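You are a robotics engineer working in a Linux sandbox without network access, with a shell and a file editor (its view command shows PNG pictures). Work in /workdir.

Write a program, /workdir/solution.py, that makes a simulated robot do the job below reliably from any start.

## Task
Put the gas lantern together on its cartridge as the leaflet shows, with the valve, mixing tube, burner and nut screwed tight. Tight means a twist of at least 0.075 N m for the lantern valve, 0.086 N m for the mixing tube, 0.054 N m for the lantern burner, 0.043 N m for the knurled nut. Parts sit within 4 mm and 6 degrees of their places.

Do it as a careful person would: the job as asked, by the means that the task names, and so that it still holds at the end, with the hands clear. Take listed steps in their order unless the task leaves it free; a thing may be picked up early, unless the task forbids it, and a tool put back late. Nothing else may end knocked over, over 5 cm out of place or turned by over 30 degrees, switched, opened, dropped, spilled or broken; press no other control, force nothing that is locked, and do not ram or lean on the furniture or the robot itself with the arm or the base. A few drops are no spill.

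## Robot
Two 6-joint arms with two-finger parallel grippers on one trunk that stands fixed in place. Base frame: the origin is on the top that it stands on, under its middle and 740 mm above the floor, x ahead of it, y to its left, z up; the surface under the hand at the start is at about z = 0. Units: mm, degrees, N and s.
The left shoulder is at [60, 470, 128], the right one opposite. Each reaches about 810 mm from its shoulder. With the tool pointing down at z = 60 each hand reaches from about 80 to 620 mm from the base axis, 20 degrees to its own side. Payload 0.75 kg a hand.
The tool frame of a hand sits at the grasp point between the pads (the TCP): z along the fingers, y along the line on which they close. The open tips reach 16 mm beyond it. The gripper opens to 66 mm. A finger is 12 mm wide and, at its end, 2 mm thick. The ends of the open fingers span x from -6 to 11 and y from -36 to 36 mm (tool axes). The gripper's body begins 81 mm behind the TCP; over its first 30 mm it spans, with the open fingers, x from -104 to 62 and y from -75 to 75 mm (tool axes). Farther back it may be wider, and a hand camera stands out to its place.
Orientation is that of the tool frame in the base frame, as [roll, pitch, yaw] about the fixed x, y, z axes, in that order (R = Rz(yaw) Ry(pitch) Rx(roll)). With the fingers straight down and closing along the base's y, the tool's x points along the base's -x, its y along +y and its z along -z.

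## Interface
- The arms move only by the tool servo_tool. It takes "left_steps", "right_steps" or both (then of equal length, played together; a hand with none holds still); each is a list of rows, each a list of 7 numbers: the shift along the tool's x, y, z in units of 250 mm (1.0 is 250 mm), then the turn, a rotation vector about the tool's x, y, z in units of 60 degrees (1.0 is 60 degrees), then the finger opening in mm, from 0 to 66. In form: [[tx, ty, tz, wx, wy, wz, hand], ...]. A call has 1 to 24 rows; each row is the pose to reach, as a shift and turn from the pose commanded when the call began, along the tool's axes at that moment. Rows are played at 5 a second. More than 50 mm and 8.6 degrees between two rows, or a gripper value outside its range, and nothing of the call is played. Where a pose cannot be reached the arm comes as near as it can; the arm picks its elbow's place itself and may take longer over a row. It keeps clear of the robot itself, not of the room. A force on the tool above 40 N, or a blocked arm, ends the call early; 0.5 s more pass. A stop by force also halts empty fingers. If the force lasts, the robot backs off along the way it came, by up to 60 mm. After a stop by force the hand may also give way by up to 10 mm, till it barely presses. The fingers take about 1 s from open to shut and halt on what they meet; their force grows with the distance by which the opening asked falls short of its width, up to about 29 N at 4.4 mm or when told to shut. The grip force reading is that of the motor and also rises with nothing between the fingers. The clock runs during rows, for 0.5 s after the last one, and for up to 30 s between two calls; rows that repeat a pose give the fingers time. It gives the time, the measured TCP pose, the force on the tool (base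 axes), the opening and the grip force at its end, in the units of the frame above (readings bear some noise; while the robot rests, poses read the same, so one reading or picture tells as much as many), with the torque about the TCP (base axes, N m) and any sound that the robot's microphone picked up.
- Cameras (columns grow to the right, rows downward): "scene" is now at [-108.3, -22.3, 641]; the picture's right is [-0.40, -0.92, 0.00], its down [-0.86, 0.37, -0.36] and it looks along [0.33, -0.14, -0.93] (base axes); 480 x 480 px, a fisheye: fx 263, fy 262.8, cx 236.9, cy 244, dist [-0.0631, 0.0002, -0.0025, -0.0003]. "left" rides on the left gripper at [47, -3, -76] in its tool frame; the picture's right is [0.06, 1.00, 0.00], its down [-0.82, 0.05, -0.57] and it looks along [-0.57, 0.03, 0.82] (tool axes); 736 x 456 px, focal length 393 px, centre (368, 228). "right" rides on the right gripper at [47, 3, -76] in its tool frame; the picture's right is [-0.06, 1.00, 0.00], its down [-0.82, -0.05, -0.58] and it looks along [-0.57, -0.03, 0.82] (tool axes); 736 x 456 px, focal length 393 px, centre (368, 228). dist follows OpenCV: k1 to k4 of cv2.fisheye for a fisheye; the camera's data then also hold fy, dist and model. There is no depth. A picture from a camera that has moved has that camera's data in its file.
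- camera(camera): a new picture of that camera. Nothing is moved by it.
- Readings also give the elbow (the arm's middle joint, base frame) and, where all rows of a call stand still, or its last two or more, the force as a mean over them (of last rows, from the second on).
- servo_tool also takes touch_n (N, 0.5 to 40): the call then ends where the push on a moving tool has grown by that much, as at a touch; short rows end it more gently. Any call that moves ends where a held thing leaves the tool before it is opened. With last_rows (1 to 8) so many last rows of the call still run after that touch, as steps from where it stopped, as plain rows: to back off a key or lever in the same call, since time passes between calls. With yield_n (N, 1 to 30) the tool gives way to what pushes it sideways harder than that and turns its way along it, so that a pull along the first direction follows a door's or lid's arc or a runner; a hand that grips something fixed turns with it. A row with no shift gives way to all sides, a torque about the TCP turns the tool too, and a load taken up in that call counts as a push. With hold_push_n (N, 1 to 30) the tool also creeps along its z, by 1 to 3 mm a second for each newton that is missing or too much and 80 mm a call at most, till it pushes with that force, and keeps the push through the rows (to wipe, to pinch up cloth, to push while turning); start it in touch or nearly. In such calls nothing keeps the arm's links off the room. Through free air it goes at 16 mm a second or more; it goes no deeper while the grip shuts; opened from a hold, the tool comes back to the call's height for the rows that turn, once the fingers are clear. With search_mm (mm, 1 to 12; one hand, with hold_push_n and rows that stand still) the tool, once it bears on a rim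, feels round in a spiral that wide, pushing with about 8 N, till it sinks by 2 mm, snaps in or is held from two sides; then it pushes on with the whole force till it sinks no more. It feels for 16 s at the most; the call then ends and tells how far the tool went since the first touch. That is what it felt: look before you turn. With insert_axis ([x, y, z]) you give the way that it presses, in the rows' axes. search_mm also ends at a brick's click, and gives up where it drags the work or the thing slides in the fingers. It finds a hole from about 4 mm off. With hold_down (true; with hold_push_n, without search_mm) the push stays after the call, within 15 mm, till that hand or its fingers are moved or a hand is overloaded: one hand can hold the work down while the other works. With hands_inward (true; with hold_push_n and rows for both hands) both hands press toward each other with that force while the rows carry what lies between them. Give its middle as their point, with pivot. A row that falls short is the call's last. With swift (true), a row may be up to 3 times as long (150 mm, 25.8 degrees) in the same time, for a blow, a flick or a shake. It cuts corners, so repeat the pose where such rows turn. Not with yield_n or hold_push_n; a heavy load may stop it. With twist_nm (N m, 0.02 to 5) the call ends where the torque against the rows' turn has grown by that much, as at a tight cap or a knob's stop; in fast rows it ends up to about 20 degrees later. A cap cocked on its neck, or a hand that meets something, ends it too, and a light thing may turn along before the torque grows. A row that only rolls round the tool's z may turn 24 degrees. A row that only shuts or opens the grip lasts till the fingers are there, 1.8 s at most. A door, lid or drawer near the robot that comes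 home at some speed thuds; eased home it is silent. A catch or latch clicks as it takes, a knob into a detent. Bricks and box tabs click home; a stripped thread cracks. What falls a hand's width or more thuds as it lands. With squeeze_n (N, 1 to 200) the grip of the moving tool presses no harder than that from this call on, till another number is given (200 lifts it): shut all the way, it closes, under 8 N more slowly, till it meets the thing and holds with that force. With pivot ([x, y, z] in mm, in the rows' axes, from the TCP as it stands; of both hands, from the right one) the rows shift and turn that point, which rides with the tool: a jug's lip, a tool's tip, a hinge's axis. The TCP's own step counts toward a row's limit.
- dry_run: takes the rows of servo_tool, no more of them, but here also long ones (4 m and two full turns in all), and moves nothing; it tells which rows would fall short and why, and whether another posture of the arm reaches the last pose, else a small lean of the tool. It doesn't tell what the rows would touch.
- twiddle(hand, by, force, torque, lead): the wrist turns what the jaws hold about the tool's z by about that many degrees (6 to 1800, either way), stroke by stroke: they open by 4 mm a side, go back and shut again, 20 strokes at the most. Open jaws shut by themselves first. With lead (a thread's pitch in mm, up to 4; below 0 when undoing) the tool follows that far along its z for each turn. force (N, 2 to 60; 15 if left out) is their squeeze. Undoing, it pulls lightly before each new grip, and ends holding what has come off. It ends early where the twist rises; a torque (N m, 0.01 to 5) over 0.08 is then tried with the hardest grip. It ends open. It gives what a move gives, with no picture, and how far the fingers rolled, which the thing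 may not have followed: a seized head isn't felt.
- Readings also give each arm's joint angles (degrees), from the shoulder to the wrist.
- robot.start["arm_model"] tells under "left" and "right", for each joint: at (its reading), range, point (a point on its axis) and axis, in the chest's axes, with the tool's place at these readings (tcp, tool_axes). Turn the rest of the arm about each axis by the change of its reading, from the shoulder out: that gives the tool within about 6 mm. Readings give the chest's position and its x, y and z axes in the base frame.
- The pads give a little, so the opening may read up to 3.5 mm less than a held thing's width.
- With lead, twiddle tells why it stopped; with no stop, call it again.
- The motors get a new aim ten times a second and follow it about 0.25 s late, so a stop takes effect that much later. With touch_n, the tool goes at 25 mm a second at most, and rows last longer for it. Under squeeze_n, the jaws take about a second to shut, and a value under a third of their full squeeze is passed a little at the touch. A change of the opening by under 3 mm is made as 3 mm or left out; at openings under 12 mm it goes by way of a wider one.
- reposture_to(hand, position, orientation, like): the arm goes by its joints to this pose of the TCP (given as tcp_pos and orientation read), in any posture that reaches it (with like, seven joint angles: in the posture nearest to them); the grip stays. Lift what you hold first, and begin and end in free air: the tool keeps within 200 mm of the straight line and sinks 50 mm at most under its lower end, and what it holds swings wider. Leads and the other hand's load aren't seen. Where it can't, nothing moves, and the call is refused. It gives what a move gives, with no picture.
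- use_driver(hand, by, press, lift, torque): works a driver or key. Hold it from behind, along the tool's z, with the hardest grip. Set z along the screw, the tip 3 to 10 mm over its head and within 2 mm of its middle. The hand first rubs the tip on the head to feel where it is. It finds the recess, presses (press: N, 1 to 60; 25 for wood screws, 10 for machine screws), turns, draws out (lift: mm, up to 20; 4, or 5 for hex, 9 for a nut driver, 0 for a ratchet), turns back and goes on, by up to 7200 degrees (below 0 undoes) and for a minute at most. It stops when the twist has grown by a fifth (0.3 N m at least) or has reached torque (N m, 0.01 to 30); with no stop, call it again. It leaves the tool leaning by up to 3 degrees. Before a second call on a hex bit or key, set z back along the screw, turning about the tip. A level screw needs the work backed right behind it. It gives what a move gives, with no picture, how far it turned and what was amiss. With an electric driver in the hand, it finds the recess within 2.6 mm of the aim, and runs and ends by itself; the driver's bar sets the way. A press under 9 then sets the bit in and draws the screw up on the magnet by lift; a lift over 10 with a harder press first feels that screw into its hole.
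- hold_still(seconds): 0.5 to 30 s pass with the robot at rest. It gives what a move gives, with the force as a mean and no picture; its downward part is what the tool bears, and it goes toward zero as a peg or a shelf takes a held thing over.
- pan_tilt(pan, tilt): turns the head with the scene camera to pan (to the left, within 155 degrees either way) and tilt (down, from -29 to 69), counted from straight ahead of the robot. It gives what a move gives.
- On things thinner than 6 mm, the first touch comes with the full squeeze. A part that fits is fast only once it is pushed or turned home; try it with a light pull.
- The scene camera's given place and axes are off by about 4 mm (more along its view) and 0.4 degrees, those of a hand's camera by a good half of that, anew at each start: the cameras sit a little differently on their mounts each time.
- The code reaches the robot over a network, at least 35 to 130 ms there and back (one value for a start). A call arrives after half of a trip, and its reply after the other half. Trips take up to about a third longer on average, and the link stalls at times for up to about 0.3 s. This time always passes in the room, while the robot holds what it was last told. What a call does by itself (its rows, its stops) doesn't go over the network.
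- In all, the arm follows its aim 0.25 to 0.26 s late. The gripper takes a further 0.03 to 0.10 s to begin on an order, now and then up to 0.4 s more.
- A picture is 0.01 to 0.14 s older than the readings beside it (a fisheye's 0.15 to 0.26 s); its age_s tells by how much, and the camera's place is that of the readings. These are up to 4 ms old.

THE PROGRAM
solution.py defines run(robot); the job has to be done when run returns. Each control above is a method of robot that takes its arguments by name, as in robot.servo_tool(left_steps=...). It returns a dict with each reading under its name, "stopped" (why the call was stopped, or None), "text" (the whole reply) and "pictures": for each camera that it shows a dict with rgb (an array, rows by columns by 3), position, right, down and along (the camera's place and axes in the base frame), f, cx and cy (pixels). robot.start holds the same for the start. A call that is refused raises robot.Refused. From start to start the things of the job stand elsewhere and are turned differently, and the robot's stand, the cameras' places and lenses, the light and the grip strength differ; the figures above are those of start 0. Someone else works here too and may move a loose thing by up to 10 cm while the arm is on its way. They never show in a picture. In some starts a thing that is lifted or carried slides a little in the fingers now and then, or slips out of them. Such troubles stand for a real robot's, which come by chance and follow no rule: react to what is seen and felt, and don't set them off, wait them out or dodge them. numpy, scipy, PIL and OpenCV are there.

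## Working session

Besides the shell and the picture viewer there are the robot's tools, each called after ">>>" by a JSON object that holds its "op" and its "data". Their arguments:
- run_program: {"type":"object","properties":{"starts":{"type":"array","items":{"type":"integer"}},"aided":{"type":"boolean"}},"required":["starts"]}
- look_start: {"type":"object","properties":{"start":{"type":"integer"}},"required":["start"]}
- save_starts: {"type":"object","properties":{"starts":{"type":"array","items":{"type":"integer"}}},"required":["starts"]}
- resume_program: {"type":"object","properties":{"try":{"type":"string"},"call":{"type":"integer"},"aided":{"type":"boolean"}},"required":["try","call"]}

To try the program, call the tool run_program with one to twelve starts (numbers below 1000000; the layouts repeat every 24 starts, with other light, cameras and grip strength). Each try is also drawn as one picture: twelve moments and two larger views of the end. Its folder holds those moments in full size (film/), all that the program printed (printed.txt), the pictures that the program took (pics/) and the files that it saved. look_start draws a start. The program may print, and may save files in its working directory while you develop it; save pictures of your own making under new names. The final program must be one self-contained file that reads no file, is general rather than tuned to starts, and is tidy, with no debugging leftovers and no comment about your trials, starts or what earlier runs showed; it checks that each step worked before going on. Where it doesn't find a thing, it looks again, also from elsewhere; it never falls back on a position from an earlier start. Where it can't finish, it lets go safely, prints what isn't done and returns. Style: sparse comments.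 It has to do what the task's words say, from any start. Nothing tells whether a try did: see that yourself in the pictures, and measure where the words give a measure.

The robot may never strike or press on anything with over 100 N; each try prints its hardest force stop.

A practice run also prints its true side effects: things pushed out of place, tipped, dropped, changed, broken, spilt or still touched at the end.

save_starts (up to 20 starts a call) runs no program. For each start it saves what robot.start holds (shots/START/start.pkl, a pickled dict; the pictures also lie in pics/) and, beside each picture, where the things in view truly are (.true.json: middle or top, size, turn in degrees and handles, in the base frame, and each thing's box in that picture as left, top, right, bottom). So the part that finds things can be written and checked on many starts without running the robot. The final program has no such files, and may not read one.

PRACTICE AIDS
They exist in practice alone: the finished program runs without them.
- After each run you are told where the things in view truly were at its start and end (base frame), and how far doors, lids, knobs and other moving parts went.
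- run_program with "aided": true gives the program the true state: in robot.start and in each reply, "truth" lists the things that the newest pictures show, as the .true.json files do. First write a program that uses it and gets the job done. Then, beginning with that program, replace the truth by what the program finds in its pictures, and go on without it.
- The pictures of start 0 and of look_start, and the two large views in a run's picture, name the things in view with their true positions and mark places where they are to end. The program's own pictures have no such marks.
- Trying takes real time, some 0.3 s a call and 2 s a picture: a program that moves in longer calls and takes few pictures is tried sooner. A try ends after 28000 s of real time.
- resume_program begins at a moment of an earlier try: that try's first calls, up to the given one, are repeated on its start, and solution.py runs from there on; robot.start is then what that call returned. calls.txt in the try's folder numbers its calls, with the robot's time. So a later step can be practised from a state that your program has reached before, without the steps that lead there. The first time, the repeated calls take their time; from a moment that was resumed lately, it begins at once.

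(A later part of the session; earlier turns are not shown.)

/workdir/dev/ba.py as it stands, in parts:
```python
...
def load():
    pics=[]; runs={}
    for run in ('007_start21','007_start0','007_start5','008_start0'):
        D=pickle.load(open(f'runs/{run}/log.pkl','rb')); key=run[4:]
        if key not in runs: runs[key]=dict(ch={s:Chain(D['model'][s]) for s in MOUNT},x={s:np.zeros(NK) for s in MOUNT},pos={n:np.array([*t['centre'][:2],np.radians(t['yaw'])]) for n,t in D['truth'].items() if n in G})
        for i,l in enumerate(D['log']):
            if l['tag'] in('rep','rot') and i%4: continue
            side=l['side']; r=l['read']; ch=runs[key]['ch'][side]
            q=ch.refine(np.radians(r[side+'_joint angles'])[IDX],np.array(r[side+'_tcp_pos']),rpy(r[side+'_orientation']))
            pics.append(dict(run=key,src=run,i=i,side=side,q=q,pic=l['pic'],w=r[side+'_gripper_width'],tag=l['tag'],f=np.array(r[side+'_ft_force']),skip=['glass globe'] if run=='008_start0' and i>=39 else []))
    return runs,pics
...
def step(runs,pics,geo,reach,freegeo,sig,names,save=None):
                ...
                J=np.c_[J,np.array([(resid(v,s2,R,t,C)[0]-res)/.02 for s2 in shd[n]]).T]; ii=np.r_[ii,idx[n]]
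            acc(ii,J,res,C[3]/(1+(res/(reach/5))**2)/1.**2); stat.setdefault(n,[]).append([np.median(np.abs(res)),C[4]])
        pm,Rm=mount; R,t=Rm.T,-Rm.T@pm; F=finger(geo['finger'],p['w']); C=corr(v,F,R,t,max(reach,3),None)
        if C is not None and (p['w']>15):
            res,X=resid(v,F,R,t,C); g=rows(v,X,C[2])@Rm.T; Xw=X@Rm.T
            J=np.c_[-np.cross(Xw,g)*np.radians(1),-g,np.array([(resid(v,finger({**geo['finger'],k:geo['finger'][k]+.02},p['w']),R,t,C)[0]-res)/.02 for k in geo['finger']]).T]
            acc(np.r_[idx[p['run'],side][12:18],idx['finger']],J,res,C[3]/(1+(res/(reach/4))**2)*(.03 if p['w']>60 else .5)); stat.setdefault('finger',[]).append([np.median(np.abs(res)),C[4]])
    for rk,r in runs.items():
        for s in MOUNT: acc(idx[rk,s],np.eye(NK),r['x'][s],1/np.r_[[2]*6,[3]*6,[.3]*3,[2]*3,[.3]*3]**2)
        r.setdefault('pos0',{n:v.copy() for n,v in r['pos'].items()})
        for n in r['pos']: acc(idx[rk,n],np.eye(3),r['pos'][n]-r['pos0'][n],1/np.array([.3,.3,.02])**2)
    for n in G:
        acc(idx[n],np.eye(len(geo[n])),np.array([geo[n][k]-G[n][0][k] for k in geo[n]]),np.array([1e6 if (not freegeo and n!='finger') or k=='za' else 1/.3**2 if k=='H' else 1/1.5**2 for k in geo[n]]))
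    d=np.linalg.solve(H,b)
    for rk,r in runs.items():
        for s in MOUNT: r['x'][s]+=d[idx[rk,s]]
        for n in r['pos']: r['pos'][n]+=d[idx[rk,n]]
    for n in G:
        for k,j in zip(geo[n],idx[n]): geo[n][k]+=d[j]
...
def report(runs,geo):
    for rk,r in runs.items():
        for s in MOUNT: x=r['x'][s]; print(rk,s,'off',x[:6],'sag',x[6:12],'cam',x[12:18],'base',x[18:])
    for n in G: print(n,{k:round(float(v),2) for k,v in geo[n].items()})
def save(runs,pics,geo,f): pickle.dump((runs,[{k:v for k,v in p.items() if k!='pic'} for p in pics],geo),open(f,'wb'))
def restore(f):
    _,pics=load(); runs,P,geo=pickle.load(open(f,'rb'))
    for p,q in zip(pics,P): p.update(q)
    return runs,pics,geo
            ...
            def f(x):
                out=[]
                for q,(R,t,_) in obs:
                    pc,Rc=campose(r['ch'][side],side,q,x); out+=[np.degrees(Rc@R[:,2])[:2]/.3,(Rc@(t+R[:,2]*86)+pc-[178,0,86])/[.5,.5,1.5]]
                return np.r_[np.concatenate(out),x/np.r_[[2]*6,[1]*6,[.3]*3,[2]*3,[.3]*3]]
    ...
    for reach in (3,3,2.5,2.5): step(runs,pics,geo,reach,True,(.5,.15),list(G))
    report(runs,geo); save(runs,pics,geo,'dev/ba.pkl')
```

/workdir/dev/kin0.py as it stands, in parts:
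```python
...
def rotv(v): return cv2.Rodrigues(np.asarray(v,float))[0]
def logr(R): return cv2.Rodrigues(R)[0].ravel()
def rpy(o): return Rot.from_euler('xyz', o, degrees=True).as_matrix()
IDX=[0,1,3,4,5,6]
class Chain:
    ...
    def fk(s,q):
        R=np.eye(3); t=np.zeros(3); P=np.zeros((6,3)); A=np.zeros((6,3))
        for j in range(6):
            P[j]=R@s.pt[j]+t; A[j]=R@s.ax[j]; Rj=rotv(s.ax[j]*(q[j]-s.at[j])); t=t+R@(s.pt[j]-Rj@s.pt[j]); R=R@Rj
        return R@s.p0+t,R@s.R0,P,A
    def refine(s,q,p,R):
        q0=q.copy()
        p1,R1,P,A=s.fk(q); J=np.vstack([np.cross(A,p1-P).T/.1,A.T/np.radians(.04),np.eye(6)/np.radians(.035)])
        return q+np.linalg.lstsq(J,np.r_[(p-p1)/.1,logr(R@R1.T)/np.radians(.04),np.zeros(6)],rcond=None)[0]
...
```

```bash
cd /workdir; python3 - <<'E'
import pickle,json
D=pickle.load(open('runs/008_start0/log.pkl','rb'))
for n,t in D['truth'].items(): print(t)
E
python3 - <<'E'
import re
s=open('/workdir/dev/ba.py').read()
s=s.replace("""        for i,l in enumerate(D['log']):""","""        if 'fixed' not in runs[key]:
            runs[key]['fixed']=1; P=runs[key]['pos']; P['gas cartridge'][0]-=9; a=P['lantern valve'][2]; P['lantern valve'][:2]+=9.5*np.array([-np.sin(a),np.cos(a)])
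        for i,l in enumerate(D['log']):""")
s=s.replace("1/np.array([.3,.3,.02])**2)","1/np.array([3,3,.02] if n in('gas cartridge','lantern valve') else [.3,.3,.02])**2)")
s=s.replace("[178,0,86]","[169,0,86]")
open('/workdir/dev/ba.py','w').write(s)
E
time python3 dev/ba.py
```

```text
{'name': 'globe seat', 'centre': [1.0, 225.0, 8.0], 'size': [84.0, 84.0, 15.0], 'yaw': -90.0, 'tilt': 0, 'foot_top_z': [0.0, 15.0]}
{'name': 'mesh mantle', 'centre': [272.0, 276.0, 15.0], 'size': [28.0, 28.0, 30.0], 'yaw': -87.0, 'tilt': 0, 'foot_top_z': [0.0, 30.0]}
{'name': 'wire guard', 'centre': [267.0, -214.0, 36.0], 'size': [76.0, 76.0, 72.0], 'yaw': -82.0, 'tilt': 0, 'foot_top_z': [0.0, 72.0]}
{'name': 'glass globe', 'centre': [265.0, -318.0, 50.0], 'size': [60.0, 60.0, 100.0], 'yaw': -88.0, 'tilt': 0, 'foot_top_z': [0.0, 100.0]}
{'name': 'heat shield', 'centre': [125.0, -134.0, 7.0], 'size': [66.0, 66.0, 14.0], 'yaw': -90.0, 'tilt': 0, 'foot_top_z': [0.0, 14.0]}
{'name': 'lantern hood', 'centre': [150.0, -314.0, 13.0], 'size': [94.0, 94.0, 25.0], 'yaw': -77.0, 'tilt': 0, 'foot_top_z': [0.0, 25.0]}
{'name': 'lantern valve', 'centre': [93.0, 201.0, 22.0], 'size': [32.0, 51.0, 44.0], 'yaw': -87.0, 'tilt': 0, 'foot_top_z': [0.0, 44.0]}
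{'name': 'mixing tube', 'centre': [265.0, 188.0, 28.0], 'size': [28.0, 28.0, 55.0], 'yaw': -87.0, 'tilt': 0, 'foot_top_z': [0.0, 55.0]}
{'name': 'lantern burner', 'centre': [356.0, 257.0, 47.0], 'size': [24.0, 24.0, 94.0], 'yaw': -89.0, 'tilt': 0, 'foot_top_z': [0.0, 94.0]}
{'name': 'knurled nut', 'centre': [13.0, -180.0, 10.0], 'size': [26.0, 26.0, 20.0], 'yaw': -110.0, 'tilt': 0, 'foot_top_z': [0.0, 20.0]}
{'name': 'gas cartridge', 'centre': [178.0, 0.0, 48.0], 'size': [135.0, 131.0, 95.0], 'yaw': -90.0, 'tilt': 0, 'foot_top_z': [0.0, 95.0]}
{'name': 'lantern leaflet', 'centre': [433.0, -369.0, 133.0], 'size': [420.0, 193.0, 265.0], 'yaw': -89.0, 'tilt': 0, 'foot_top_z': [0.0, 265.0]}
{'name': 'jet holder', 'centre': [169.0, 204.0, 6.0], 'size': [44.0, 44.0, 12.0], 'yaw': -77.0, 'tilt': 0, 'foot_top_z': [0.0, 12.0]}
reach 12 kin resid [0. 0. 0. 0. 0. 0.] {'tube': [2.27, 0.2], 'nut': [2.26, 0.21], 'cartridge': [0.75, 0.62], 'finger': [3.97, 0.07], 'valve': [2.1, 0.2], 'holder': [1.51, 0.41], 'seat': [2.65, 0.2], 'hood': [2.43, 0.21]}
reach 10 kin resid [0.21 0.24 0.3  0.07 0.06 0.06] {'tube': [1.03, 0.48], 'nut': [1.03, 0.48], 'cartridge': [0.47, 0.77], 'finger': [0.36, 0.88], 'valve': [1.02, 0.49], 'holder': [0.85, 0.53], 'seat': [2.16, 0.24], 'hood': [0.67, 0.74]}
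reach 8 kin resid [0.23 0.3  0.34 0.08 0.07 0.07] {'tube': [0.52, 0.8], 'nut': [0.56, 0.85], 'cartridge': [0.44, 0.81], 'finger': [0.17, 0.99], 'valve': [0.47, 0.8], 'holder': [0.41, 0.82], 'seat': [1.71, 0.29], 'hood': [0.39, 0.89]}
reach 6 kin resid [0.22 0.31 0.34 0.08 0.07 0.07] {'tube': [0.39, 0.86], 'nut': [0.35, 0.93], 'cartridge': [0.42, 0.83], 'finger': [0.16, 0.99], 'valve': [0.41, 0.85], 'holder': [0.3, 0.87], 'seat': [1.39, 0.36], 'hood': [0.27, 0.91]}
reach 5 kin resid [0.21 0.3  0.32 0.08 0.07 0.06] {'tube': [0.35, 0.88], 'nut': [0.29, 0.96], 'cartridge': [0.42, 0.86], 'finger': [0.16, 0.99], 'valve': [0.35, 0.87], 'holder': [0.24, 0.89], 'seat': [1.23, 0.39], 'hood': [0.24, 0.92]}
reach 5 kin resid [0.21 0.28 0.31 0.07 0.06 0.06] {'guard': [0.93, 0.54], 'shield': [0.85, 0.56], 'tube': [0.34, 0.88], 'nut': [0.29, 0.97], 'cartridge': [0.41, 0.85], 'finger': [0.16, 0.99], 'valve': [0.31, 0.87], 'holder': [0.22, 0.88], 'burner': [1.58, 0.33], 'seat': [1.1, 0.45], 'globe': [0.99, 0.48], 'hood': [0.23, 0.92], 'mantle': [1.63, 0.3]}
reach 4 kin resid [0.33 0.38 0.36 0.11 0.09 0.07] {'guard': [0.79, 0.61], 'shield': [0.62, 0.7], 'tube': [0.33, 0.9], 'nut': [0.22, 0.97], 'cartridge': [0.4, 0.86], 'finger': [0.14, 0.99], 'valve': [0.29, 0.89], 'holder': [0.21, 0.9], 'burner': [1.01, 0.49], 'seat': [1.03, 0.49], 'globe': [0.74, 0.61], 'hood': [0.21, 0.93], 'mantle': [1.28, 0.36]}
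reach 3 kin resid [0.35 0.4  0.37 0.11 0.1  0.08] {'guard': [0.67, 0.68], 'shield': [0.54, 0.76], 'tube': [0.33, 0.91], 'nut': [0.2, 0.98], 'cartridge': [0.39, 0.89], 'finger': [0.14, 0.99], 'valve': [0.29, 0.9], 'holder': [0.2, 0.91], 'burner': [0.71, 0.65], 'seat': [0.87, 0.52], 'globe': [0.5, 0.65], 'hood': [0.19, 0.94], 'mantle': [0.91, 0.47]}
reach 3 kin resid [0.35 0.39 0.37 0.11 0.1  0.08] {'guard': [0.64, 0.69], 'shield': [0.53, 0.77], 'tube': [0.33, 0.9], 'nut': [0.2, 0.98], 'cartridge': [0.39, 0.88], 'finger': [0.13, 0.99], 'valve': [0.27, 0.9], 'holder': [0.19, 0.91], 'burner': [0.5, 0.71], 'seat': [0.87, 0.53], 'globe': [0.5, 0.67], 'hood': [0.19, 0.94], 'mantle': [0.81, 0.64]}
reach 3 kin resid [0.32 0.33 0.31 0.09 0.09 0.08] {'guard': [0.63, 0.71], 'shield': [0.37, 0.85], 'tube': [0.22, 0.92], 'nut': [0.18, 0.98], 'cartridge': [0.32, 0.91], 'finger': [0.13, 0.99], 'valve': [0.25, 0.91], 'holder': [0.14, 0.91], 'burner': [0.41, 0.81], 'seat': [0.87, 0.54], 'globe': [0.51, 0.67], 'hood': [0.16, 0.94], 'mantle': [0.46, 0.83]}
reach 2.5 kin resid [0.32 0.33 0.3  0.09 0.09 0.08] {'guard': [0.6, 0.74], 'shield': [0.24, 0.86], 'tube': [0.21, 0.93], 'nut': [0.18, 0.98], 'cartridge': [0.3, 0.92], 'finger': [0.13, 0.99], 'valve': [0.26, 0.92], 'holder': [0.12, 0.92], 'burner': [0.34, 0.84], 'seat': [0.7, 0.62], 'globe': [0.47, 0.68], 'hood': [0.16, 0.95], 'mantle': [0.34, 0.87]}
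reach 2.5 kin resid [0.31 0.33 0.3  0.09 0.09 0.08] {'guard': [0.59, 0.75], 'shield': [0.22, 0.86], 'tube': [0.21, 0.93], 'nut': [0.17, 0.98], 'cartridge': [0.28, 0.92], 'finger': [0.12, 0.99], 'valve': [0.26, 0.92], 'holder': [0.12, 0.92], 'burner': [0.31, 0.85], 'seat': [0.71, 0.64], 'globe': [0.42, 0.71], 'hood': [0.16, 0.94], 'mantle': [0.3, 0.89]}
start21 left off [-0.56  1.08 -0.8  -0.43  2.88 -2.45] sag [ 0.   -0.26 -0.32 -3.6   1.87  0.  ] cam [ 0.02  0.01  0.13 -0.48  3.04  0.39] base [ 1.06  0.15 -0.1 ]
start21 right off [ 0.95 -0.87  0.67 -0.22 -2.61  3.82] sag [0.   0.25 0.08 0.03 0.19 0.  ] cam [-0.1   0.04 -0.01  0.79 -0.49  2.75] base [-1.1   0.21 -0.08]
start0 left off [ 0.74  0.07 -0.51 -1.46 -0.92  1.7 ] sag [ 0.   -0.13  0.55 -0.87 -2.54 -0.  ] cam [-0.03 -0.24 -0.31  0.55  0.58 -1.55] base [-1.75 -0.45 -0.08]
start0 right off [-0.53 -0.47 -0.2   1.49 -0.4   3.25] sag [ 0.   -0.05  0.69  1.65 -1.73 -0.  ] cam [-0.33  0.12 -0.11  0.27  0.54  3.53] base [-0.49 -0.66 -0.29]
start5 left off [-0.4   0.48 -0.42 -0.44  1.79  2.01] sag [ 0.   -0.26  0.08 -4.13  1.31 -0.  ] cam [-0.01  0.15  0.16 -2.09 -0.24  4.43] base [1.26 0.27 0.03]
start5 right off [-0.49  0.9  -0.72 -0.05  2.11 -0.87] sag [ 0.   -0.2  -0.    0.88 -0.12 -0.  ] cam [ 0.05  0.18 -0.13 -1.99 -0.28  2.86] base [ 0.83 -0.41 -0.08]
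globe seat {'R': 41.84, 'H': 14.49, 'ri': 39.95, 'fl': 2.01, 'a': 32.96, 'b': 31.49, 'h': 8.57, 'hole': 8.45}
lantern valve {'R': 15.94, 'H': 43.74, 'b': 15.17, 'h0': 28.62, 'r0': 15.11, 'h': 30.03, 'n': 7.81, 'hole': 4.11, 't': 7.54, 'z': 42.74}
mesh mantle {'R': 13.9, 'H': 30.1, 'b': 8.46, 'z1': 5.04, 'z2': 23.78, 't': 9.95, 'hole': 3.42}
lantern burner {'R': 11.87, 'H': 93.86, 'h0': 16.81, 'r0': 11.05, 'h': 18.79, 'r': 2.97, 't': 1.94, 'z': 92.39, 'm': 84.42}
mixing tube {'R': 13.74, 'H': 54.71, 'h': 23.25, 'r1': 12.05, 'h1': 27.68, 'h2': 29.88, 'n': 6.95, 'h3': 45.87, 's': 4.69, 't': 3.89, 'z': 52.91}
gas cartridge {'R': 54.17, 'H': 94.77, 'br': 56.76, 'fr': 57.08, 'fh': 11.69, 'f1': 2.15, 'z1': 55.86, 'r2': 49.35, 'z2': 66.99, 'r3': 36.1, 'z3': 76.63, 'z4': 81.37, 'ro': 17.02, 'ri': 11.84, 'zr': 85.72, 's': 4.81, 't': 3.93, 'z': 91.69}
lantern hood {'R': 47.1, 'H': 24.84, 'e': 1.38, 'r': 18.0, 'z': 12.69, 'z2': 22.69, 't': 16.02, 'hole': 3.45}
knurled nut {'R': 12.89, 'H': 20.0, 'h': 13.23, 'r1': 10.28, 'h1': 17.09, 't': 5.5}
heat shield {'R': 32.46, 'H': 13.57, 'e': 2.23, 'r': 11.13, 'z': 2.93, 'z2': 12.94, 't': 9.92, 'hole': 3.28}
wire guard {'r': 36.3, 'w': 1.25, 'm': 36.59, 'z0': 1.86, 'z1': 70.32}
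glass globe {'R': 29.82, 'H': 99.79, 'ri': 27.47}
jet holder {'R': 31.19, 'h': 11.78, 'j': 6.53, 'z': 22.42, 't': 4.21, 'H': 24.96, 'a': 0.26}
finger {'xa': 7.5, 'ya': 0.01, 'xb': -1.53, 'yb': -0.03, 'za': 16.0, 'xd': -23.63, 'yd': 6.12, 'xe': 8.52, 'ye': 2.6, 'xc': 15.82, 'yc': 17.89, 'zc': -20.91}
real	1m30.491s
user	1m30.384s
sys	0m0.292s
```

```bash
cd /workdir; sed -i 's/\[\.3\]\*3,\[2\]\*3,\[\.3\]\*3\]\*\*2)/[.3]*3,[2]*3,[3]*3]**2)/' dev/ba.py; cat > dev/ba2.py <<'E'
import sys; sys.path.insert(0,'dev')
from ba import *
runs,pics,geo=restore('dev/ba.pkl')
for reach in (6,5,4,3,3,2.5,2.5): step(runs,pics,geo,reach,reach<4,(.4,.1),list(G))
report(runs,geo); save(runs,pics,geo,'dev/ba.pkl')
for rk,r in runs.items(): print(rk,{n.split()[-1]:(r['pos'][n]-r['pos0'][n])[:2].round(1).tolist() for n in r['pos']})
E
time python3 dev/ba2.py | tail -25
```

```text
reach 3 kin resid [0.19 0.23 0.27 0.06 0.05 0.05] {'guard': [0.62, 0.73], 'shield': [0.27, 0.84], 'tube': [0.22, 0.93], 'nut': [0.17, 0.98], 'cartridge': [0.32, 0.9], 'finger': [0.15, 0.99], 'valve': [0.22, 0.91], 'holder': [0.12, 0.91], 'burner': [0.26, 0.86], 'seat': [0.37, 0.87], 'globe': [0.39, 0.71], 'hood': [0.16, 0.94], 'mantle': [0.24, 0.93]}
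reach 2.5 kin resid [0.17 0.21 0.26 0.05 0.05 0.05] {'guard': [0.57, 0.76], 'shield': [0.21, 0.86], 'tube': [0.21, 0.93], 'nut': [0.17, 0.98], 'cartridge': [0.3, 0.91], 'finger': [0.14, 0.99], 'valve': [0.22, 0.92], 'holder': [0.11, 0.92], 'burner': [0.24, 0.87], 'seat': [0.27, 0.92], 'globe': [0.34, 0.73], 'hood': [0.16, 0.95], 'mantle': [0.22, 0.94]}
reach 2.5 kin resid [0.16 0.19 0.25 0.05 0.05 0.05] {'guard': [0.55, 0.78], 'shield': [0.21, 0.86], 'tube': [0.2, 0.93], 'nut': [0.15, 0.98], 'cartridge': [0.28, 0.92], 'finger': [0.14, 0.99], 'valve': [0.23, 0.91], 'holder': [0.11, 0.92], 'burner': [0.24, 0.85], 'seat': [0.25, 0.92], 'globe': [0.35, 0.75], 'hood': [0.16, 0.95], 'mantle': [0.23, 0.93]}
start21 left off [ 0.06  0.51 -0.26 -0.38  2.9  -2.03] sag [ 0.   -0.05 -0.56 -1.23 -0.15  0.  ] cam [-0.    0.    0.1  -0.54  2.95  0.18] base [ 6.51  0.2  -0.97]
start21 right off [ 0.2  -0.04 -0.12 -0.25 -2.55  3.28] sag [ 0.   -0.02  0.31 -0.17  0.79  0.  ] cam [-0.13  0.04 -0.05  0.72 -0.59  2.52] base [-7.75 -0.25  0.02]
start0 left off [ 0.44  0.07 -0.4  -1.5  -0.82  1.55] sag [ 0.   -0.09  0.18 -1.04 -1.94 -0.  ] cam [ 0.04 -0.23 -0.26  0.47  0.72 -1.79] base [-4.28 -1.12 -0.93]
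start0 right off [-0.54 -0.24 -0.24  1.46 -0.34  3.2 ] sag [ 0.   -0.14  0.47  0.8  -1.87 -0.  ] cam [-0.36  0.1  -0.12  0.21  0.49  3.33] base [-1.05 -1.45 -0.85]
start5 left off [ 0.14 -0.14  0.27 -0.38  1.73  2.46] sag [ 0.   -0.03 -0.23 -0.63 -0.73  0.  ] cam [-0.05  0.13  0.11 -2.15 -0.38  4.25] base [ 6.24 -0.04 -0.48]
start5 right off [-0.03  0.36 -0.26  0.    2.09 -0.41] sag [ 0.    0.01 -0.2   0.11 -0.09  0.  ] cam [ 0.04  0.19 -0.11 -2.07 -0.24  2.64] base [ 5.14 -0.37 -1.  ]
globe seat {'R': 41.89, 'H': 14.42, 'ri': 39.86, 'fl': 2.08, 'a': 32.99, 'b': 31.41, 'h': 8.47, 'hole': 8.43}
lantern valve {'R': 15.96, 'H': 43.68, 'b': 15.17, 'h0': 28.59, 'r0': 15.11, 'h': 29.96, 'n': 7.8, 'hole': 4.12, 't': 7.54, 'z': 42.69}
mesh mantle {'R': 13.96, 'H': 30.05, 'b': 8.34, 'z1': 5.01, 'z2': 23.76, 't': 9.9, 'hole': 3.5}
lantern burner {'R': 11.86, 'H': 93.96, 'h0': 16.81, 'r0': 10.97, 'h': 18.89, 'r': 2.97, 't': 1.94, 'z': 92.59, 'm': 84.44}
mixing tube {'R': 13.74, 'H': 54.7, 'h': 23.23, 'r1': 12.05, 'h1': 27.67, 'h2': 29.88, 'n': 6.95, 'h3': 45.86, 's': 4.7, 't': 3.88, 'z': 52.86}
gas cartridge {'R': 54.19, 'H': 94.7, 'br': 56.78, 'fr': 57.07, 'fh': 11.7, 'f1': 2.09, 'z1': 55.83, 'r2': 49.32, 'z2': 66.95, 'r3': 36.21, 'z3': 76.5, 'z4': 81.29, 'ro': 17.02, 'ri': 11.83, 'zr': 85.66, 's': 4.82, 't': 3.93, 'z': 91.54}
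lantern hood {'R': 47.1, 'H': 24.81, 'e': 1.41, 'r': 18.01, 'z': 12.68, 'z2': 22.67, 't': 16.03, 'hole': 3.45}
knurled nut {'R': 12.89, 'H': 20.0, 'h': 13.14, 'r1': 10.28, 'h1': 16.98, 't': 5.5}
heat shield {'R': 32.45, 'H': 13.46, 'e': 2.1, 'r': 11.12, 'z': 3.58, 'z2': 12.84, 't': 9.92, 'hole': 3.28}
wire guard {'r': 36.3, 'w': 1.19, 'm': 36.72, 'z0': 2.02, 'z1': 70.45}
glass globe {'R': 29.92, 'H': 99.77, 'ri': 27.48}
jet holder {'R': 31.21, 'h': 11.71, 'j': 6.53, 'z': 22.36, 't': 4.21, 'H': 24.88, 'a': 0.27}
finger {'xa': 7.5, 'ya': 0.09, 'xb': -1.66, 'yb': 0.01, 'za': 16.0, 'xd': -23.5, 'yd': 6.04, 'xe': 8.4, 'ye': 2.51, 'xc': 15.73, 'yc': 17.8, 'zc': -20.97}
start21 {'seat': [0.4, -0.2], 'mantle': [0.1, 0.0], 'guard': [0.0, 0.5], 'globe': [-0.3, 0.0], 'shield': [0.4, -0.2], 'hood': [0.2, -0.4], 'valve': [-0.1, -0.2], 'tube': [-0.0, -0.1], 'burner': [-0.2, 0.3], 'nut': [-0.3, -0.4], 'cartridge': [0.9, 0.1], 'holder': [-0.4, 0.4]}
start0 {'seat': [0.4, -0.2], 'mantle': [0.3, 0.0], 'guard': [-0.3, 0.4], 'globe': [0.0, -0.0], 'shield': [-0.2, 0.1], 'hood': [0.1, -0.1], 'valve': [-0.2, 0.1], 'tube': [-0.4, -0.4], 'burner': [-0.2, -0.0], 'nut': [0.4, 0.5], 'cartridge': [0.9, 0.0], 'holder': [-0.1, -0.2]}
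start5 {'seat': [0.1, -0.2], 'mantle': [-0.2, 0.5], 'guard': [0.2, -0.0], 'globe': [-0.2, -0.2], 'shield': [-0.3, -0.4], 'hood': [-0.1, -0.0], 'valve': [0.0, -0.0], 'tube': [0.5, 0.2], 'burner': [0.1, 0.4], 'nut': [-0.2, -0.2], 'cartridge': [0.9, -0.0], 'holder': [-0.1, -0.0]}
real	0m45.149s
user	0m45.026s
sys	0m0.261s
```

```bash
cd /workdir; cat > dev/k2.py <<'E'
import sys; sys.path.insert(0,'dev')
import pickle
from kin0 import *
np.set_printoptions(suppress=True,precision=2,linewidth=200)
for run in ('007_start21','007_start0','007_start5'):
    D=pickle.load(open(f'runs/{run}/log.pkl','rb'))
    for side in('left','right'):
        ch=Chain(D['model'][side]); E=[];T=[]
        for l in D['log']:
            if l['side']!=side: continue
            r=l['read']; q=ch.refine(np.radians(r[side+'_joint angles'])[IDX],np.array(r[side+'_tcp_pos']),rpy(r[side+'_orientation']))
            qc=q.copy()
            for _ in range(5):
                p,R,P,A=ch.fk(qc); J=np.vstack([np.cross(A,p-P).T,A.T]); qc+=np.linalg.solve(J,np.r_[l['cp']-p,logr(l['cR']@R.T)])
            p,R,P,A=ch.fk(q); J=np.vstack([np.cross(A,p-P).T/1000,A.T])
            E.append(np.degrees(qc-q)); T.append(J.T@np.r_[r[side+'_ft_force'],r[side+'_wrist_torque']])
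        E=np.array(E);T=np.array(T); out=[]
        for j in range(6):
            c=np.polyfit(T[:,j],E[:,j],1); out.append('%.2f %+.2f (%.2f|%.2f)'%(c[0],c[1],np.std(E[:,j]-np.polyval(c,T[:,j])),np.abs(T[:,j]).max()))
        print(run,side,*out,sep='  ')
    if run=='007_start21':
        for e,t in list(zip(E,T))[:36]: print(e,t)
print(D['model']['left'])
E
python3 dev/k2.py; cat dev/e4.py; head -30 runs/007_start21/calls.txt
```

```text
007_start21  left  -0.28 -0.21 (0.24|0.64)  0.18 +0.17 (1.58|1.66)  0.03 -2.65 (3.64|2.66)  0.39 +0.46 (0.33|0.34)  -0.25 +2.41 (3.05|2.06)  -3.55 -0.26 (0.76|0.05)
007_start21  right  -0.34 -0.29 (0.20|0.68)  0.26 -0.76 (0.85|1.83)  0.09 -1.90 (2.29|2.62)  0.39 +0.78 (0.22|0.24)  -0.39 +2.03 (2.47|2.02)  -2.19 -0.21 (0.41|0.06)
[-0.41 -1.93  0.55  0.82 -0.28 -0.47] [ 0.47 -0.16 -1.97  0.19 -1.35  0.03]
[-0.23 -1.59 -0.64  0.82  0.23 -0.28] [ 0.09  1.25  0.8   0.08 -0.16  0.03]
[-0.   -1.8   0.3   0.82 -0.21 -0.11] [-0.19 -0.14 -2.09 -0.08 -1.49 -0.02]
[-0.55 -0.24 -0.53  0.8   0.19 -0.69] [0.16 1.08 2.26 0.13 1.08 0.03]
[-0.52 -1.7   0.05  0.81 -0.07 -0.62] [ 0.05  0.1  -2.26 -0.01 -1.75 -0.  ]
[-0.21  0.04 -0.66  0.8   0.47 -0.31] [-0.38  0.91  2.19 -0.16  1.16 -0.01]
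[-0.33 -0.1  -0.34  0.71  0.14 -0.07] [ 0.02  0.21  0.98  0.01  0.59 -0.03]
[-0.32 -0.1  -0.35  0.8   0.13 -0.62] [ 0.08  0.04 -0.12  0.05 -0.03  0.01]
[-0.31  0.1  -0.61  0.8   0.19 -0.31] [-0.21  0.89  2.42 -0.07  1.33 -0.02]
[-0.36 -1.98  0.63  0.91 -0.62 -0.39] [ 0.46 -0.21 -2.01  0.2  -1.39 -0.01]
[-0.19 -1.55 -0.12  0.6   0.12 -0.1 ] [-0.21  0.78 -0.37 -0.06 -0.76 -0.01]
[-0.57 -1.53 -0.18  1.11  0.01 -0.65] [-0.35  0.7  -0.09 -0.22 -0.57 -0.01]
[-0.25  0.11 -0.69  1.01  0.26  0.04] [-0.15  0.95  2.46 -0.03  1.56 -0.02]
[-0.29 -0.07 -0.37  0.85  0.09 -0.44] [-0.09 -0.73 -0.67  0.03 -0.08  0.06]
[-0.31 -0.06 -0.39  0.83  0.19 -0.35] [ 0.24 -0.01  0.76  0.11  0.67  0.02]
[-0.32 -0.2  -0.18  0.99  0.1  -0.74] [-0.1  -0.04  0.5  -0.    0.4  -0.03]
[-0.31 -0.24 -0.13  0.87 -0.14 -0.24] [-0.11  0.23  0.98 -0.01  0.79  0.04]
[-0.3  -0.3  -0.03  0.76 -0.1  -0.24] [ 0.   -0.52  0.48  0.02  0.84  0.03]
[-0.3  -0.31 -0.08  0.74 -0.03 -0.35] [-0.11  0.58  0.8  -0.01  0.44  0.01]
[-0.29  0.04  0.05  0.81 -0.2  -0.03] [ 0.02 -1.13 -1.09  0.04 -0.21  0.02]
[-0.29 -0.54 -1.36  0.8   0.7  -0.04] [0.17 1.52 1.95 0.14 0.71 0.  ]
[-0.27 -0.34 -1.2   0.81  0.38 -0.03] [-0.23  1.25  1.77 -0.05  0.79  0.03]
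[-0.31  0.34 -0.91  0.81  0.28 -0.03] [-0.    1.08  2.62  0.07  1.9   0.01]
[-0.34 -0.24  0.16  0.89 -0.21  0.16] [-0.19  1.83  2.53 -0.02  2.02  0.01]
[-0.35 -2.51  0.89  1.09  1.54  0.46] [-0.09  0.4   0.63  0.03  0.76 -0.05]
[-0.57 -0.6  -6.73  0.9   5.77 -0.44] [ 0.68 -0.26 -2.02  0.23 -1.43 -0.02]
[-0.03 -0.11 -4.21  0.8   4.84 -0.38] [-0.2  -0.76 -0.83 -0.09 -0.07 -0.03]
[-0.64 -1.5  -4.55  0.96  5.42 -0.3 ] [ 0.12 -0.11 -1.53  0.02 -0.72 -0.04]
[ 0.12  0.79 -6.1   0.19  5.6   0.1 ] [0.36 0.61 2.2  0.15 1.03 0.01]
[ 0.06  0.05 -5.23  0.44  5.34 -0.25] [-0.05  0.93  2.61 -0.03  1.35  0.03]
[-0.33 -2.02 -4.03  0.61  4.62  0.53] [-0.21 -0.33 -2.28  0.12 -1.35  0.02]
[-0.06 -0.12 -5.32  0.33  5.39  0.34] [-0.26  0.13 -1.41 -0.19 -0.8  -0.03]
[-0.56 -0.74 -4.07  1.04  5.05 -0.2 ] [ 0.14 -0.74 -0.92  0.07 -0.09 -0.01]
[-0.19  0.67 -5.75  0.59  5.37  0.83] [ 0.12  0.49  1.99 -0.24  0.76 -0.01]
[-0.24 -1.07 -3.31  1.06  5.08 -1.27] [-0.2  -0.55 -0.53 -0.14  0.02 -0.03]
[-0.77 -1.68 -4.44  1.04  5.84 -1.02] [ 0.19 -0.19 -1.58  0.14 -0.71  0.02]
007_start0  left  0.02 -0.20 (0.19|0.56)  0.24 +0.23 (2.00|1.72)  0.11 -2.81 (4.55|2.81)  -0.82 +0.39 (0.30|0.29)  -0.28 +2.48 (3.42|1.99)  -0.07 -0.17 (0.74|0.06)
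007_start0  right  -0.05 -0.14 (0.22|0.64)  0.34 -0.39 (0.89|1.61)  0.27 -1.99 (2.39|2.49)  -0.15 +0.40 (0.25|0.32)  -0.61 +2.25 (2.58|1.85)  -1.94 -0.08 (0.45|0.04)
007_start5  left  -0.08 -0.11 (0.20|0.45)  0.56 -0.68 (3.21|1.70)  0.25 -1.25 (6.64|2.42)  -0.56 +0.30 (0.32|0.20)  -0.55 +1.85 (3.95|1.86)  -4.36 -0.11 (0.71|0.07)
007_start5  right  -0.15 -0.14 (0.16|0.60)  0.39 -0.73 (1.59|1.48)  0.34 -1.50 (3.48|2.82)  -0.32 +0.38 (0.23|0.25)  -0.79 +1.95 (2.83|2.02)  -1.63 -0.03 (0.44|0.06)
{'at': [61.45, 27.45, 0.0, 42.38, -0.01, 110.83, 61.38], 'range': [[-175.0, 175.0], [-104.0, 70.0], [0.0, 0.0], [2.0, 178.0], [-175.0, 175.0], [-105.0, 126.0], [-175.0, 175.0]], 'point': [[60.0, 470.0, -48.0], [60.0, 470.0, 0.0], [60.0, 470.0, 0.0], [151.3, 302.1, 238.8], [241.0, 137.2, 307.8], [285.9, 54.8, 342.3], [285.3, 55.8, 237.6]], 'axis': [[0.0, 0.0, -1.0], [0.8784, 0.4779, 0.0], [0.0, 0.0, 0.0], [0.8784, 0.4779, 0.0], [-0.4486, 0.8245, -0.3449], [0.8784, 0.4779, 0.0001], [0.0053, -0.01, 0.9999]], 'slides': [False, False, False, False, False, False, False], 'tcp': [284.9, 56.8, 142.6], 'tool_axes': [[-1.0, 0.0005, 0.0045], [0.0005, 1.0, 0.01], [-0.0045, 0.01, -0.9999]]}
LOG=[]
def snap(robot,a,tag):
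    r=robot.camera(camera=a.side); p=r['pictures'][a.side]
    LOG.append(dict(tag=tag,side=a.side,pic=p,read={k:v for k,v in a.r.items() if k not in('pictures','truth','text')},cp=a.cp.copy(),cR=a.cR.copy()))
def run(robot):
    rng=np.random.default_rng(1)
    A={'left':Arm(robot,'left'),'right':Arm(robot,'right')}
    T={t['name']:t for t in robot.start['truth']}
    A['left'].go([250,300,280]); A['right'].go([250,-300,280])
    for side in ('left','right'):
        a=A[side]; sg=1 if side=='left' else -1; sh=np.array([60,470*sg])
        c=np.array(T['gas cartridge']['centre'])
        d=c[:2]-sh; hd=np.degrees(np.arctan2(d[1],d[0]))
        a.go([c[0],c[1],260],down(hd))
        # same pose from different directions
        for dv in ([0,0,40],[0,0,-40],[40,0,0],[-40,0,0],[0,40,0],[0,-40,0]):
            p=np.array([c[0],c[1]+sg*40,190.])
            a.go(p+dv,down(hd)); a.go(p,down(hd),hold=2); a.show('rep'); snap(robot,a,'rep')
        for k,(dh,dt,dr) in enumerate(((20,0,0),(-20,0,0),(0,10,0),(0,-10,0),(0,0,10),(0,0,-10))):
            a.go(p,down(hd+dh,dt,dr)); a.go(p,down(hd),hold=2); a.show('rot'); snap(robot,a,'rot')
        for h in (-150,-100,-50,0,50,100,150):
            a.go([c[0],c[1],200],down(hd+h),hold=2); a.show('yaw'); snap(robot,a,'yaw')
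        a.go([c[0],c[1],200],down(hd))
        for z in (130,160,200,240,280,320):
            a.go([c[0],c[1],z],down(hd),hold=2); a.show('z'); snap(robot,a,'z')
        for k in range(14):
            p=np.array([rng.uniform(110,280),sg*rng.uniform(30,330),rng.uniform(130,280)])
            d=c[:2]-p[:2]; h=np.degrees(np.arctan2(d[1],d[0]))+rng.uniform(-15,15)
            a.go([p[0],p[1],max(p[2],a.cp[2])]); a.go(p,down(h,rng.uniform(-10,25),rng.uniform(-10,10)),hold=2); a.show('rand'); snap(robot,a,'rand')
        a.go([250,300*sg,280],down(0))
    pickle.dump(dict(log=LOG,truth=T,model=robot.start['arm_model'],start={k:v for k,v in robot.start.items() if k!='pictures'}),open('log.pkl','wb'))
1 2.2 s servo_tool
2 4.0 s servo_tool
3 6.8 s servo_tool
4 7.8 s servo_tool
5 9.3 s servo_tool
6 9.3 s camera
7 10.3 s servo_tool
8 11.7 s servo_tool
9 11.8 s camera
10 12.8 s servo_tool
11 14.2 s servo_tool
12 14.3 s camera
13 15.3 s servo_tool
14 16.7 s servo_tool
15 16.8 s camera
16 17.8 s servo_tool
17 19.2 s servo_tool
18 19.3 s camera
19 20.2 s servo_tool
20 21.6 s servo_tool
21 21.7 s camera
22 22.9 s servo_tool
23 24.5 s servo_tool
24 24.6 s camera
25 25.8 s servo_tool
26 27.4 s servo_tool
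27 27.4 s camera
28 28.6 s servo_tool
29 29.9 s servo_tool
30 30.0 s camera
```

```bash
cd /workdir; mkdir -p src; cat > dev/e6.py <<'E'
import numpy as np,cv2,pickle
from scipy.spatial.transform import Rotation as Rot
def down(yaw=0., tilt=0.):
    return rotv([0,0,np.radians(yaw)])@rotv([0,-np.radians(tilt),0])@np.diag([-1,1,-1.])
def run(robot):
    LOG=[]
    for side,sg in(('left',1),('right',-1)):
        ch=Chain(robot.start['arm_model'][side])
        def rd(r): return ch.refine(np.radians(r[side+'_joint angles'])[IDX],np.array(r[side+'_tcp_pos']),rpy(r[side+'_orientation']))
        for pos,tilt in (([170,10*sg,270],0),([170,20*sg,140],0),([200,250*sg,140],15),([280,330*sg,260],0)):
            hd=np.degrees(np.arctan2(pos[1]-470*sg,pos[0]-60)); R=down(hd,tilt); p=np.array(pos,float)
            r=robot.reposture_to(hand=side,position=pos,orientation=[float(x) for x in Rot.from_matrix(R).as_euler('xyz',degrees=True)])
            if not LOG: print(r['text'])
            if pos[2]==260: break
            q=rd(r); qc=q.copy()
            for _ in range(6):
                p1,R1,P,A=ch.fk(qc); J=np.vstack([np.cross(A,p1-P).T,A.T]); qc+=np.linalg.solve(J,np.r_[p-p1,logr(R@R1.T)])
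            L=[(qc.copy(),q)]; amp=np.radians([.6,1.6,1.3,.8,.8,.8])*[1,1,1,1,-1,1]; q0=qc.copy()
            for u in [.5,1,.75,.5,.25,0,-.25,-.5,-.6,-.7,-.8,-.9,-1,-.5,0,.25,.5,.6,.7,.8,.9,1,1,1,-1,1,-1]:
                qn=q0+amp*u; p0,R0,_,_=ch.fk(qc); p1,R1,_,_=ch.fk(qn)
                row=[float(x) for x in np.r_[R0.T@(p1-p0)/250,np.degrees(logr(R0.T@R1))/60,66]]
                rows=[[x/2 for x in row[:6]]+[66],row,row]
                r=robot.servo_tool(**{side+'_steps':rows}); qc=qn; L.append((qc.copy(),rd(r)))
            LOG.append((side,pos,np.array(L)))
    pickle.dump(LOG,open('log.pkl','wb'))
E
cat dev/kin0.py dev/e6.py > solution.py
```

```text
(no output)
```

>>> {"op": "run_program", "data": {"starts": [0,5,21], "aided": true}}

```text
start 0: the program ran to its end; ended at 215 s after 170 calls; force stops 0; side effects: none; picture: runs/009_start0/film.png
truly, at the start (base frame, mm): globe seat middle [1.0, 225.0, 8.0], turned -90.0 degrees; mesh mantle middle [272.0, 276.0, 15.0], turned -87.0 degrees; wire guard middle [267.0, -214.0, 36.0], turned -82.0 degrees; glass globe middle [265.0, -318.0, 50.0], turned -88.0 degrees; heat shield middle [125.0, -134.0, 7.0], turned -90.0 degrees; lantern hood middle [150.0, -314.0, 13.0], turned -77.0 degrees; lantern valve middle [93.0, 201.0, 22.0], turned -87.0 degrees; mixing tube middle [265.0, 188.0, 28.0], turned -87.0 degrees; lantern burner middle [356.0, 257.0, 47.0], turned -89.0 degrees; knurled nut middle [13.0, -180.0, 10.0], turned -110.0 degrees; gas cartridge middle [178.0, 0.0, 48.0], turned -90.0 degrees; lantern leaflet middle [433.0, -369.0, 133.0], turned -89.0 degrees; jet holder middle [169.0, 204.0, 6.0], turned -77.0 degrees
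truly, at the end (base frame, mm): globe seat middle [1.0, 225.0, 8.0], turned -90.0 degrees; mesh mantle middle [272.0, 276.0, 15.0], turned -87.0 degrees; wire guard middle [267.0, -214.0, 36.0], turned -82.0 degrees; glass globe middle [265.0, -318.0, 50.0], turned -88.0 degrees; heat shield middle [125.0, -134.0, 7.0], turned -90.0 degrees; lantern hood middle [150.0, -314.0, 13.0], turned -77.0 degrees; lantern valve middle [93.0, 201.0, 22.0], turned -87.0 degrees; mixing tube middle [265.0, 188.0, 28.0], turned -87.0 degrees; lantern burner middle [356.0, 257.0, 47.0], turned -89.0 degrees; knurled nut middle [13.0, -180.0, 10.0], turned -110.0 degrees; lantern leaflet middle [433.0, -369.0, 133.0], turned -89.0 degrees; jet holder middle [169.0, 204.0, 6.0], turned -77.0 degrees; gas cartridge middle [178.0, 0.0, 48.0], turned -90.0 degrees
time_s: 1.5
left_tcp_pos: [172.3, 5.0, 246.9]
left_orientation: [-180.0, -2.8, 104.0]
left_ft_force: [-0.5, -3.6, -0.3]
left_wrist_torque: [-0.15, -0.03, -0.02]
left_gripper_width: 66.0
left_gripper_force: 0.1
left_joint angles: [76.4, 30.0, 0.0, 42.9, 0.0, 110.0, 0.4]
left_elbow: [106.9, 274.0, 357.8]
right_tcp_pos: [320.6, -152.0, 242.1]
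right_orientation: [-179.3, -0.3, -180.0]
right_ft_force: [-1.6, -1.7, -2.1]
right_wrist_torque: [0.18, -0.06, 0.05]
right_gripper_width: 66.0
right_gripper_force: 0.0
right_joint angles: [50.7, 10.9, 0.0, 73.3, -0.1, 96.5, 50.7]
right_elbow: [133.1, -380.9, 411.0]
chest position: [-0.0, 0.1, 128.1]
chest axes: [[1.0, 0.0, 0.0], [0.0, 1.0, 0.0], [0.0, 0.0, 1.0]]
head pan, tilt: [-23.3, 68.8]

start 5: the program ran to its end; ended at 215 s after 170 calls; force stops 0; side effects: none; picture: runs/009_start5/film.png
truly, at the start (base frame, mm): globe seat middle [82.0, 300.0, 8.0], turned -119.0 degrees; mesh mantle middle [266.0, 235.0, 15.0], turned -106.0 degrees; wire guard middle [339.0, -54.0, 36.0], turned -78.0 degrees; glass globe middle [293.0, -321.0, 50.0], turned -91.0 degrees; heat shield middle [198.0, -135.0, 7.0], turned -58.0 degrees; lantern hood middle [63.0, -281.0, 13.0], turned -106.0 degrees; lantern valve middle [75.0, 143.0, 22.0], turned -70.0 degrees; mixing tube middle [350.0, 43.0, 28.0], turned -98.0 degrees; lantern burner middle [380.0, 151.0, 47.0], turned -103.0 degrees; knurled nut middle [48.0, -114.0, 10.0], turned -75.0 degrees; gas cartridge middle [178.0, 0.0, 48.0], turned -90.0 degrees; lantern leaflet middle [500.0, -277.0, 133.0], turned -91.0 degrees; jet holder middle [164.0, 181.0, 6.0], turned -117.0 degrees
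truly, at the end (base frame, mm): globe seat middle [82.0, 300.0, 8.0], turned -119.0 degrees; mesh mantle middle [266.0, 235.0, 15.0], turned -106.0 degrees; wire guard middle [339.0, -54.0, 36.0], turned -78.0 degrees; glass globe middle [293.0, -321.0, 50.0], turned -91.0 degrees; heat shield middle [198.0, -135.0, 7.0], turned -58.0 degrees; lantern hood middle [63.0, -281.0, 13.0], turned -106.0 degrees; lantern valve middle [75.0, 143.0, 22.0], turned -70.0 degrees; mixing tube middle [350.0, 43.0, 28.0], turned -98.0 degrees; lantern burner middle [380.0, 151.0, 47.0], turned -103.0 degrees; knurled nut middle [48.0, -114.0, 10.0], turned -75.0 degrees; lantern leaflet middle [500.0, -277.0, 133.0], turned -91.0 degrees; jet holder middle [164.0, 181.0, 6.0], turned -117.0 degrees; gas cartridge middle [178.0, 0.0, 48.0], turned -90.0 degrees
time_s: 1.6
left_tcp_pos: [171.6, 9.9, 265.9]
left_orientation: [180.0, -0.8, 104.1]
left_ft_force: [-0.5, 5.7, -2.9]
left_wrist_torque: [-0.1, -0.05, 0.03]
left_gripper_width: 66.0
left_gripper_force: 0.1
left_joint angles: [76.4, 28.1, 0.0, 42.2, 0.0, 110.5, 0.4]
left_elbow: [105.9, 282.2, 365.0]
right_tcp_pos: [300.6, -188.1, 293.4]
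right_orientation: [-179.6, -0.3, -179.9]
right_ft_force: [0.9, 0.6, 2.2]
right_wrist_torque: [-0.07, 0.11, 0.01]
right_gripper_width: 66.0
right_gripper_force: 0.0
right_joint angles: [49.5, 4.1, 0.0, 72.4, 0.0, 104.1, 49.4]
right_elbow: [111.9, -409.0, 423.0]
chest position: [0.0, 0.0, 128.0]
chest axes: [[1.0, 0.0, 0.0], [0.0, 1.0, 0.0], [0.0, 0.0, 1.0]]
head pan, tilt: [-16.8, 68.8]

start 21: the program ran to its end; ended at 208 s after 170 calls; force stops 0; side effects: none; picture: runs/009_start21/film.png
truly, at the start (base frame, mm): globe seat middle [80.0, 293.0, 8.0], turned -64.0 degrees; mesh mantle middle [295.0, 290.0, 15.0], turned -59.0 degrees; wire guard middle [263.0, -171.0, 36.0], turned -87.0 degrees; glass globe middle [281.0, -306.0, 50.0], turned -86.0 degrees; heat shield middle [175.0, -139.0, 7.0], turned -90.0 degrees; lantern hood middle [55.0, -270.0, 13.0], turned -95.0 degrees; lantern valve middle [55.0, 177.0, 22.0], turned -71.0 degrees; mixing tube middle [281.0, 71.0, 28.0], turned -99.0 degrees; lantern burner middle [383.0, 183.0, 47.0], turned -107.0 degrees; knurled nut middle [149.0, -241.0, 10.0], turned -85.0 degrees; lantern leaflet middle [447.0, -197.0, 133.0], turned -84.0 degrees; gas cartridge middle [178.0, 0.0, 48.0], turned -90.0 degrees; jet holder middle [128.0, 188.0, 6.0], turned -99.0 degrees
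truly, at the end (base frame, mm): globe seat middle [80.0, 293.0, 8.0], turned -64.0 degrees; mesh mantle middle [295.0, 290.0, 15.0], turned -59.0 degrees; wire guard middle [263.0, -171.0, 36.0], turned -87.0 degrees; glass globe middle [281.0, -306.0, 50.0], turned -86.0 degrees; heat shield middle [175.0, -139.0, 7.0], turned -90.0 degrees; lantern hood middle [55.0, -270.0, 13.0], turned -95.0 degrees; lantern valve middle [55.0, 177.0, 22.0], turned -71.0 degrees; mixing tube middle [281.0, 71.0, 28.0], turned -99.0 degrees; lantern burner middle [383.0, 183.0, 47.0], turned -107.0 degrees; knurled nut middle [149.0, -241.0, 10.0], turned -85.0 degrees; lantern leaflet middle [447.0, -197.0, 133.0], turned -84.0 degrees; jet holder middle [128.0, 188.0, 6.0], turned -99.0 degrees; gas cartridge middle [178.0, 0.0, 48.0], turned -90.0 degrees
time_s: 1.5
left_tcp_pos: [172.4, 7.4, 257.1]
left_orientation: [-180.0, -1.6, 103.9]
left_ft_force: [2.5, -8.0, 4.1]
left_wrist_torque: [0.17, -0.02, 0.05]
left_gripper_width: 65.9
left_gripper_force: 0.0
left_joint angles: [76.3, 28.9, 0.0, 42.6, 0.0, 110.1, 0.2]
left_elbow: [107.0, 278.0, 362.0]
right_tcp_pos: [406.7, -314.8, 241.8]
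right_orientation: [-179.8, -0.6, -179.9]
right_ft_force: [-0.6, -0.2, -1.1]
right_wrist_torque: [-0.04, -0.03, -0.04]
right_gripper_width: 65.9
right_gripper_force: 0.1
right_joint angles: [24.1, 4.5, 0.0, 81.9, 0.1, 94.4, 23.9]
right_elbow: [136.1, -436.0, 422.0]
chest position: [-0.1, 0.0, 127.9]
chest axes: [[1.0, 0.0, 0.0], [0.0, 1.0, 0.0], [0.0, 0.0, 1.0]]
head pan, tilt: [8.6, 53.6]
```

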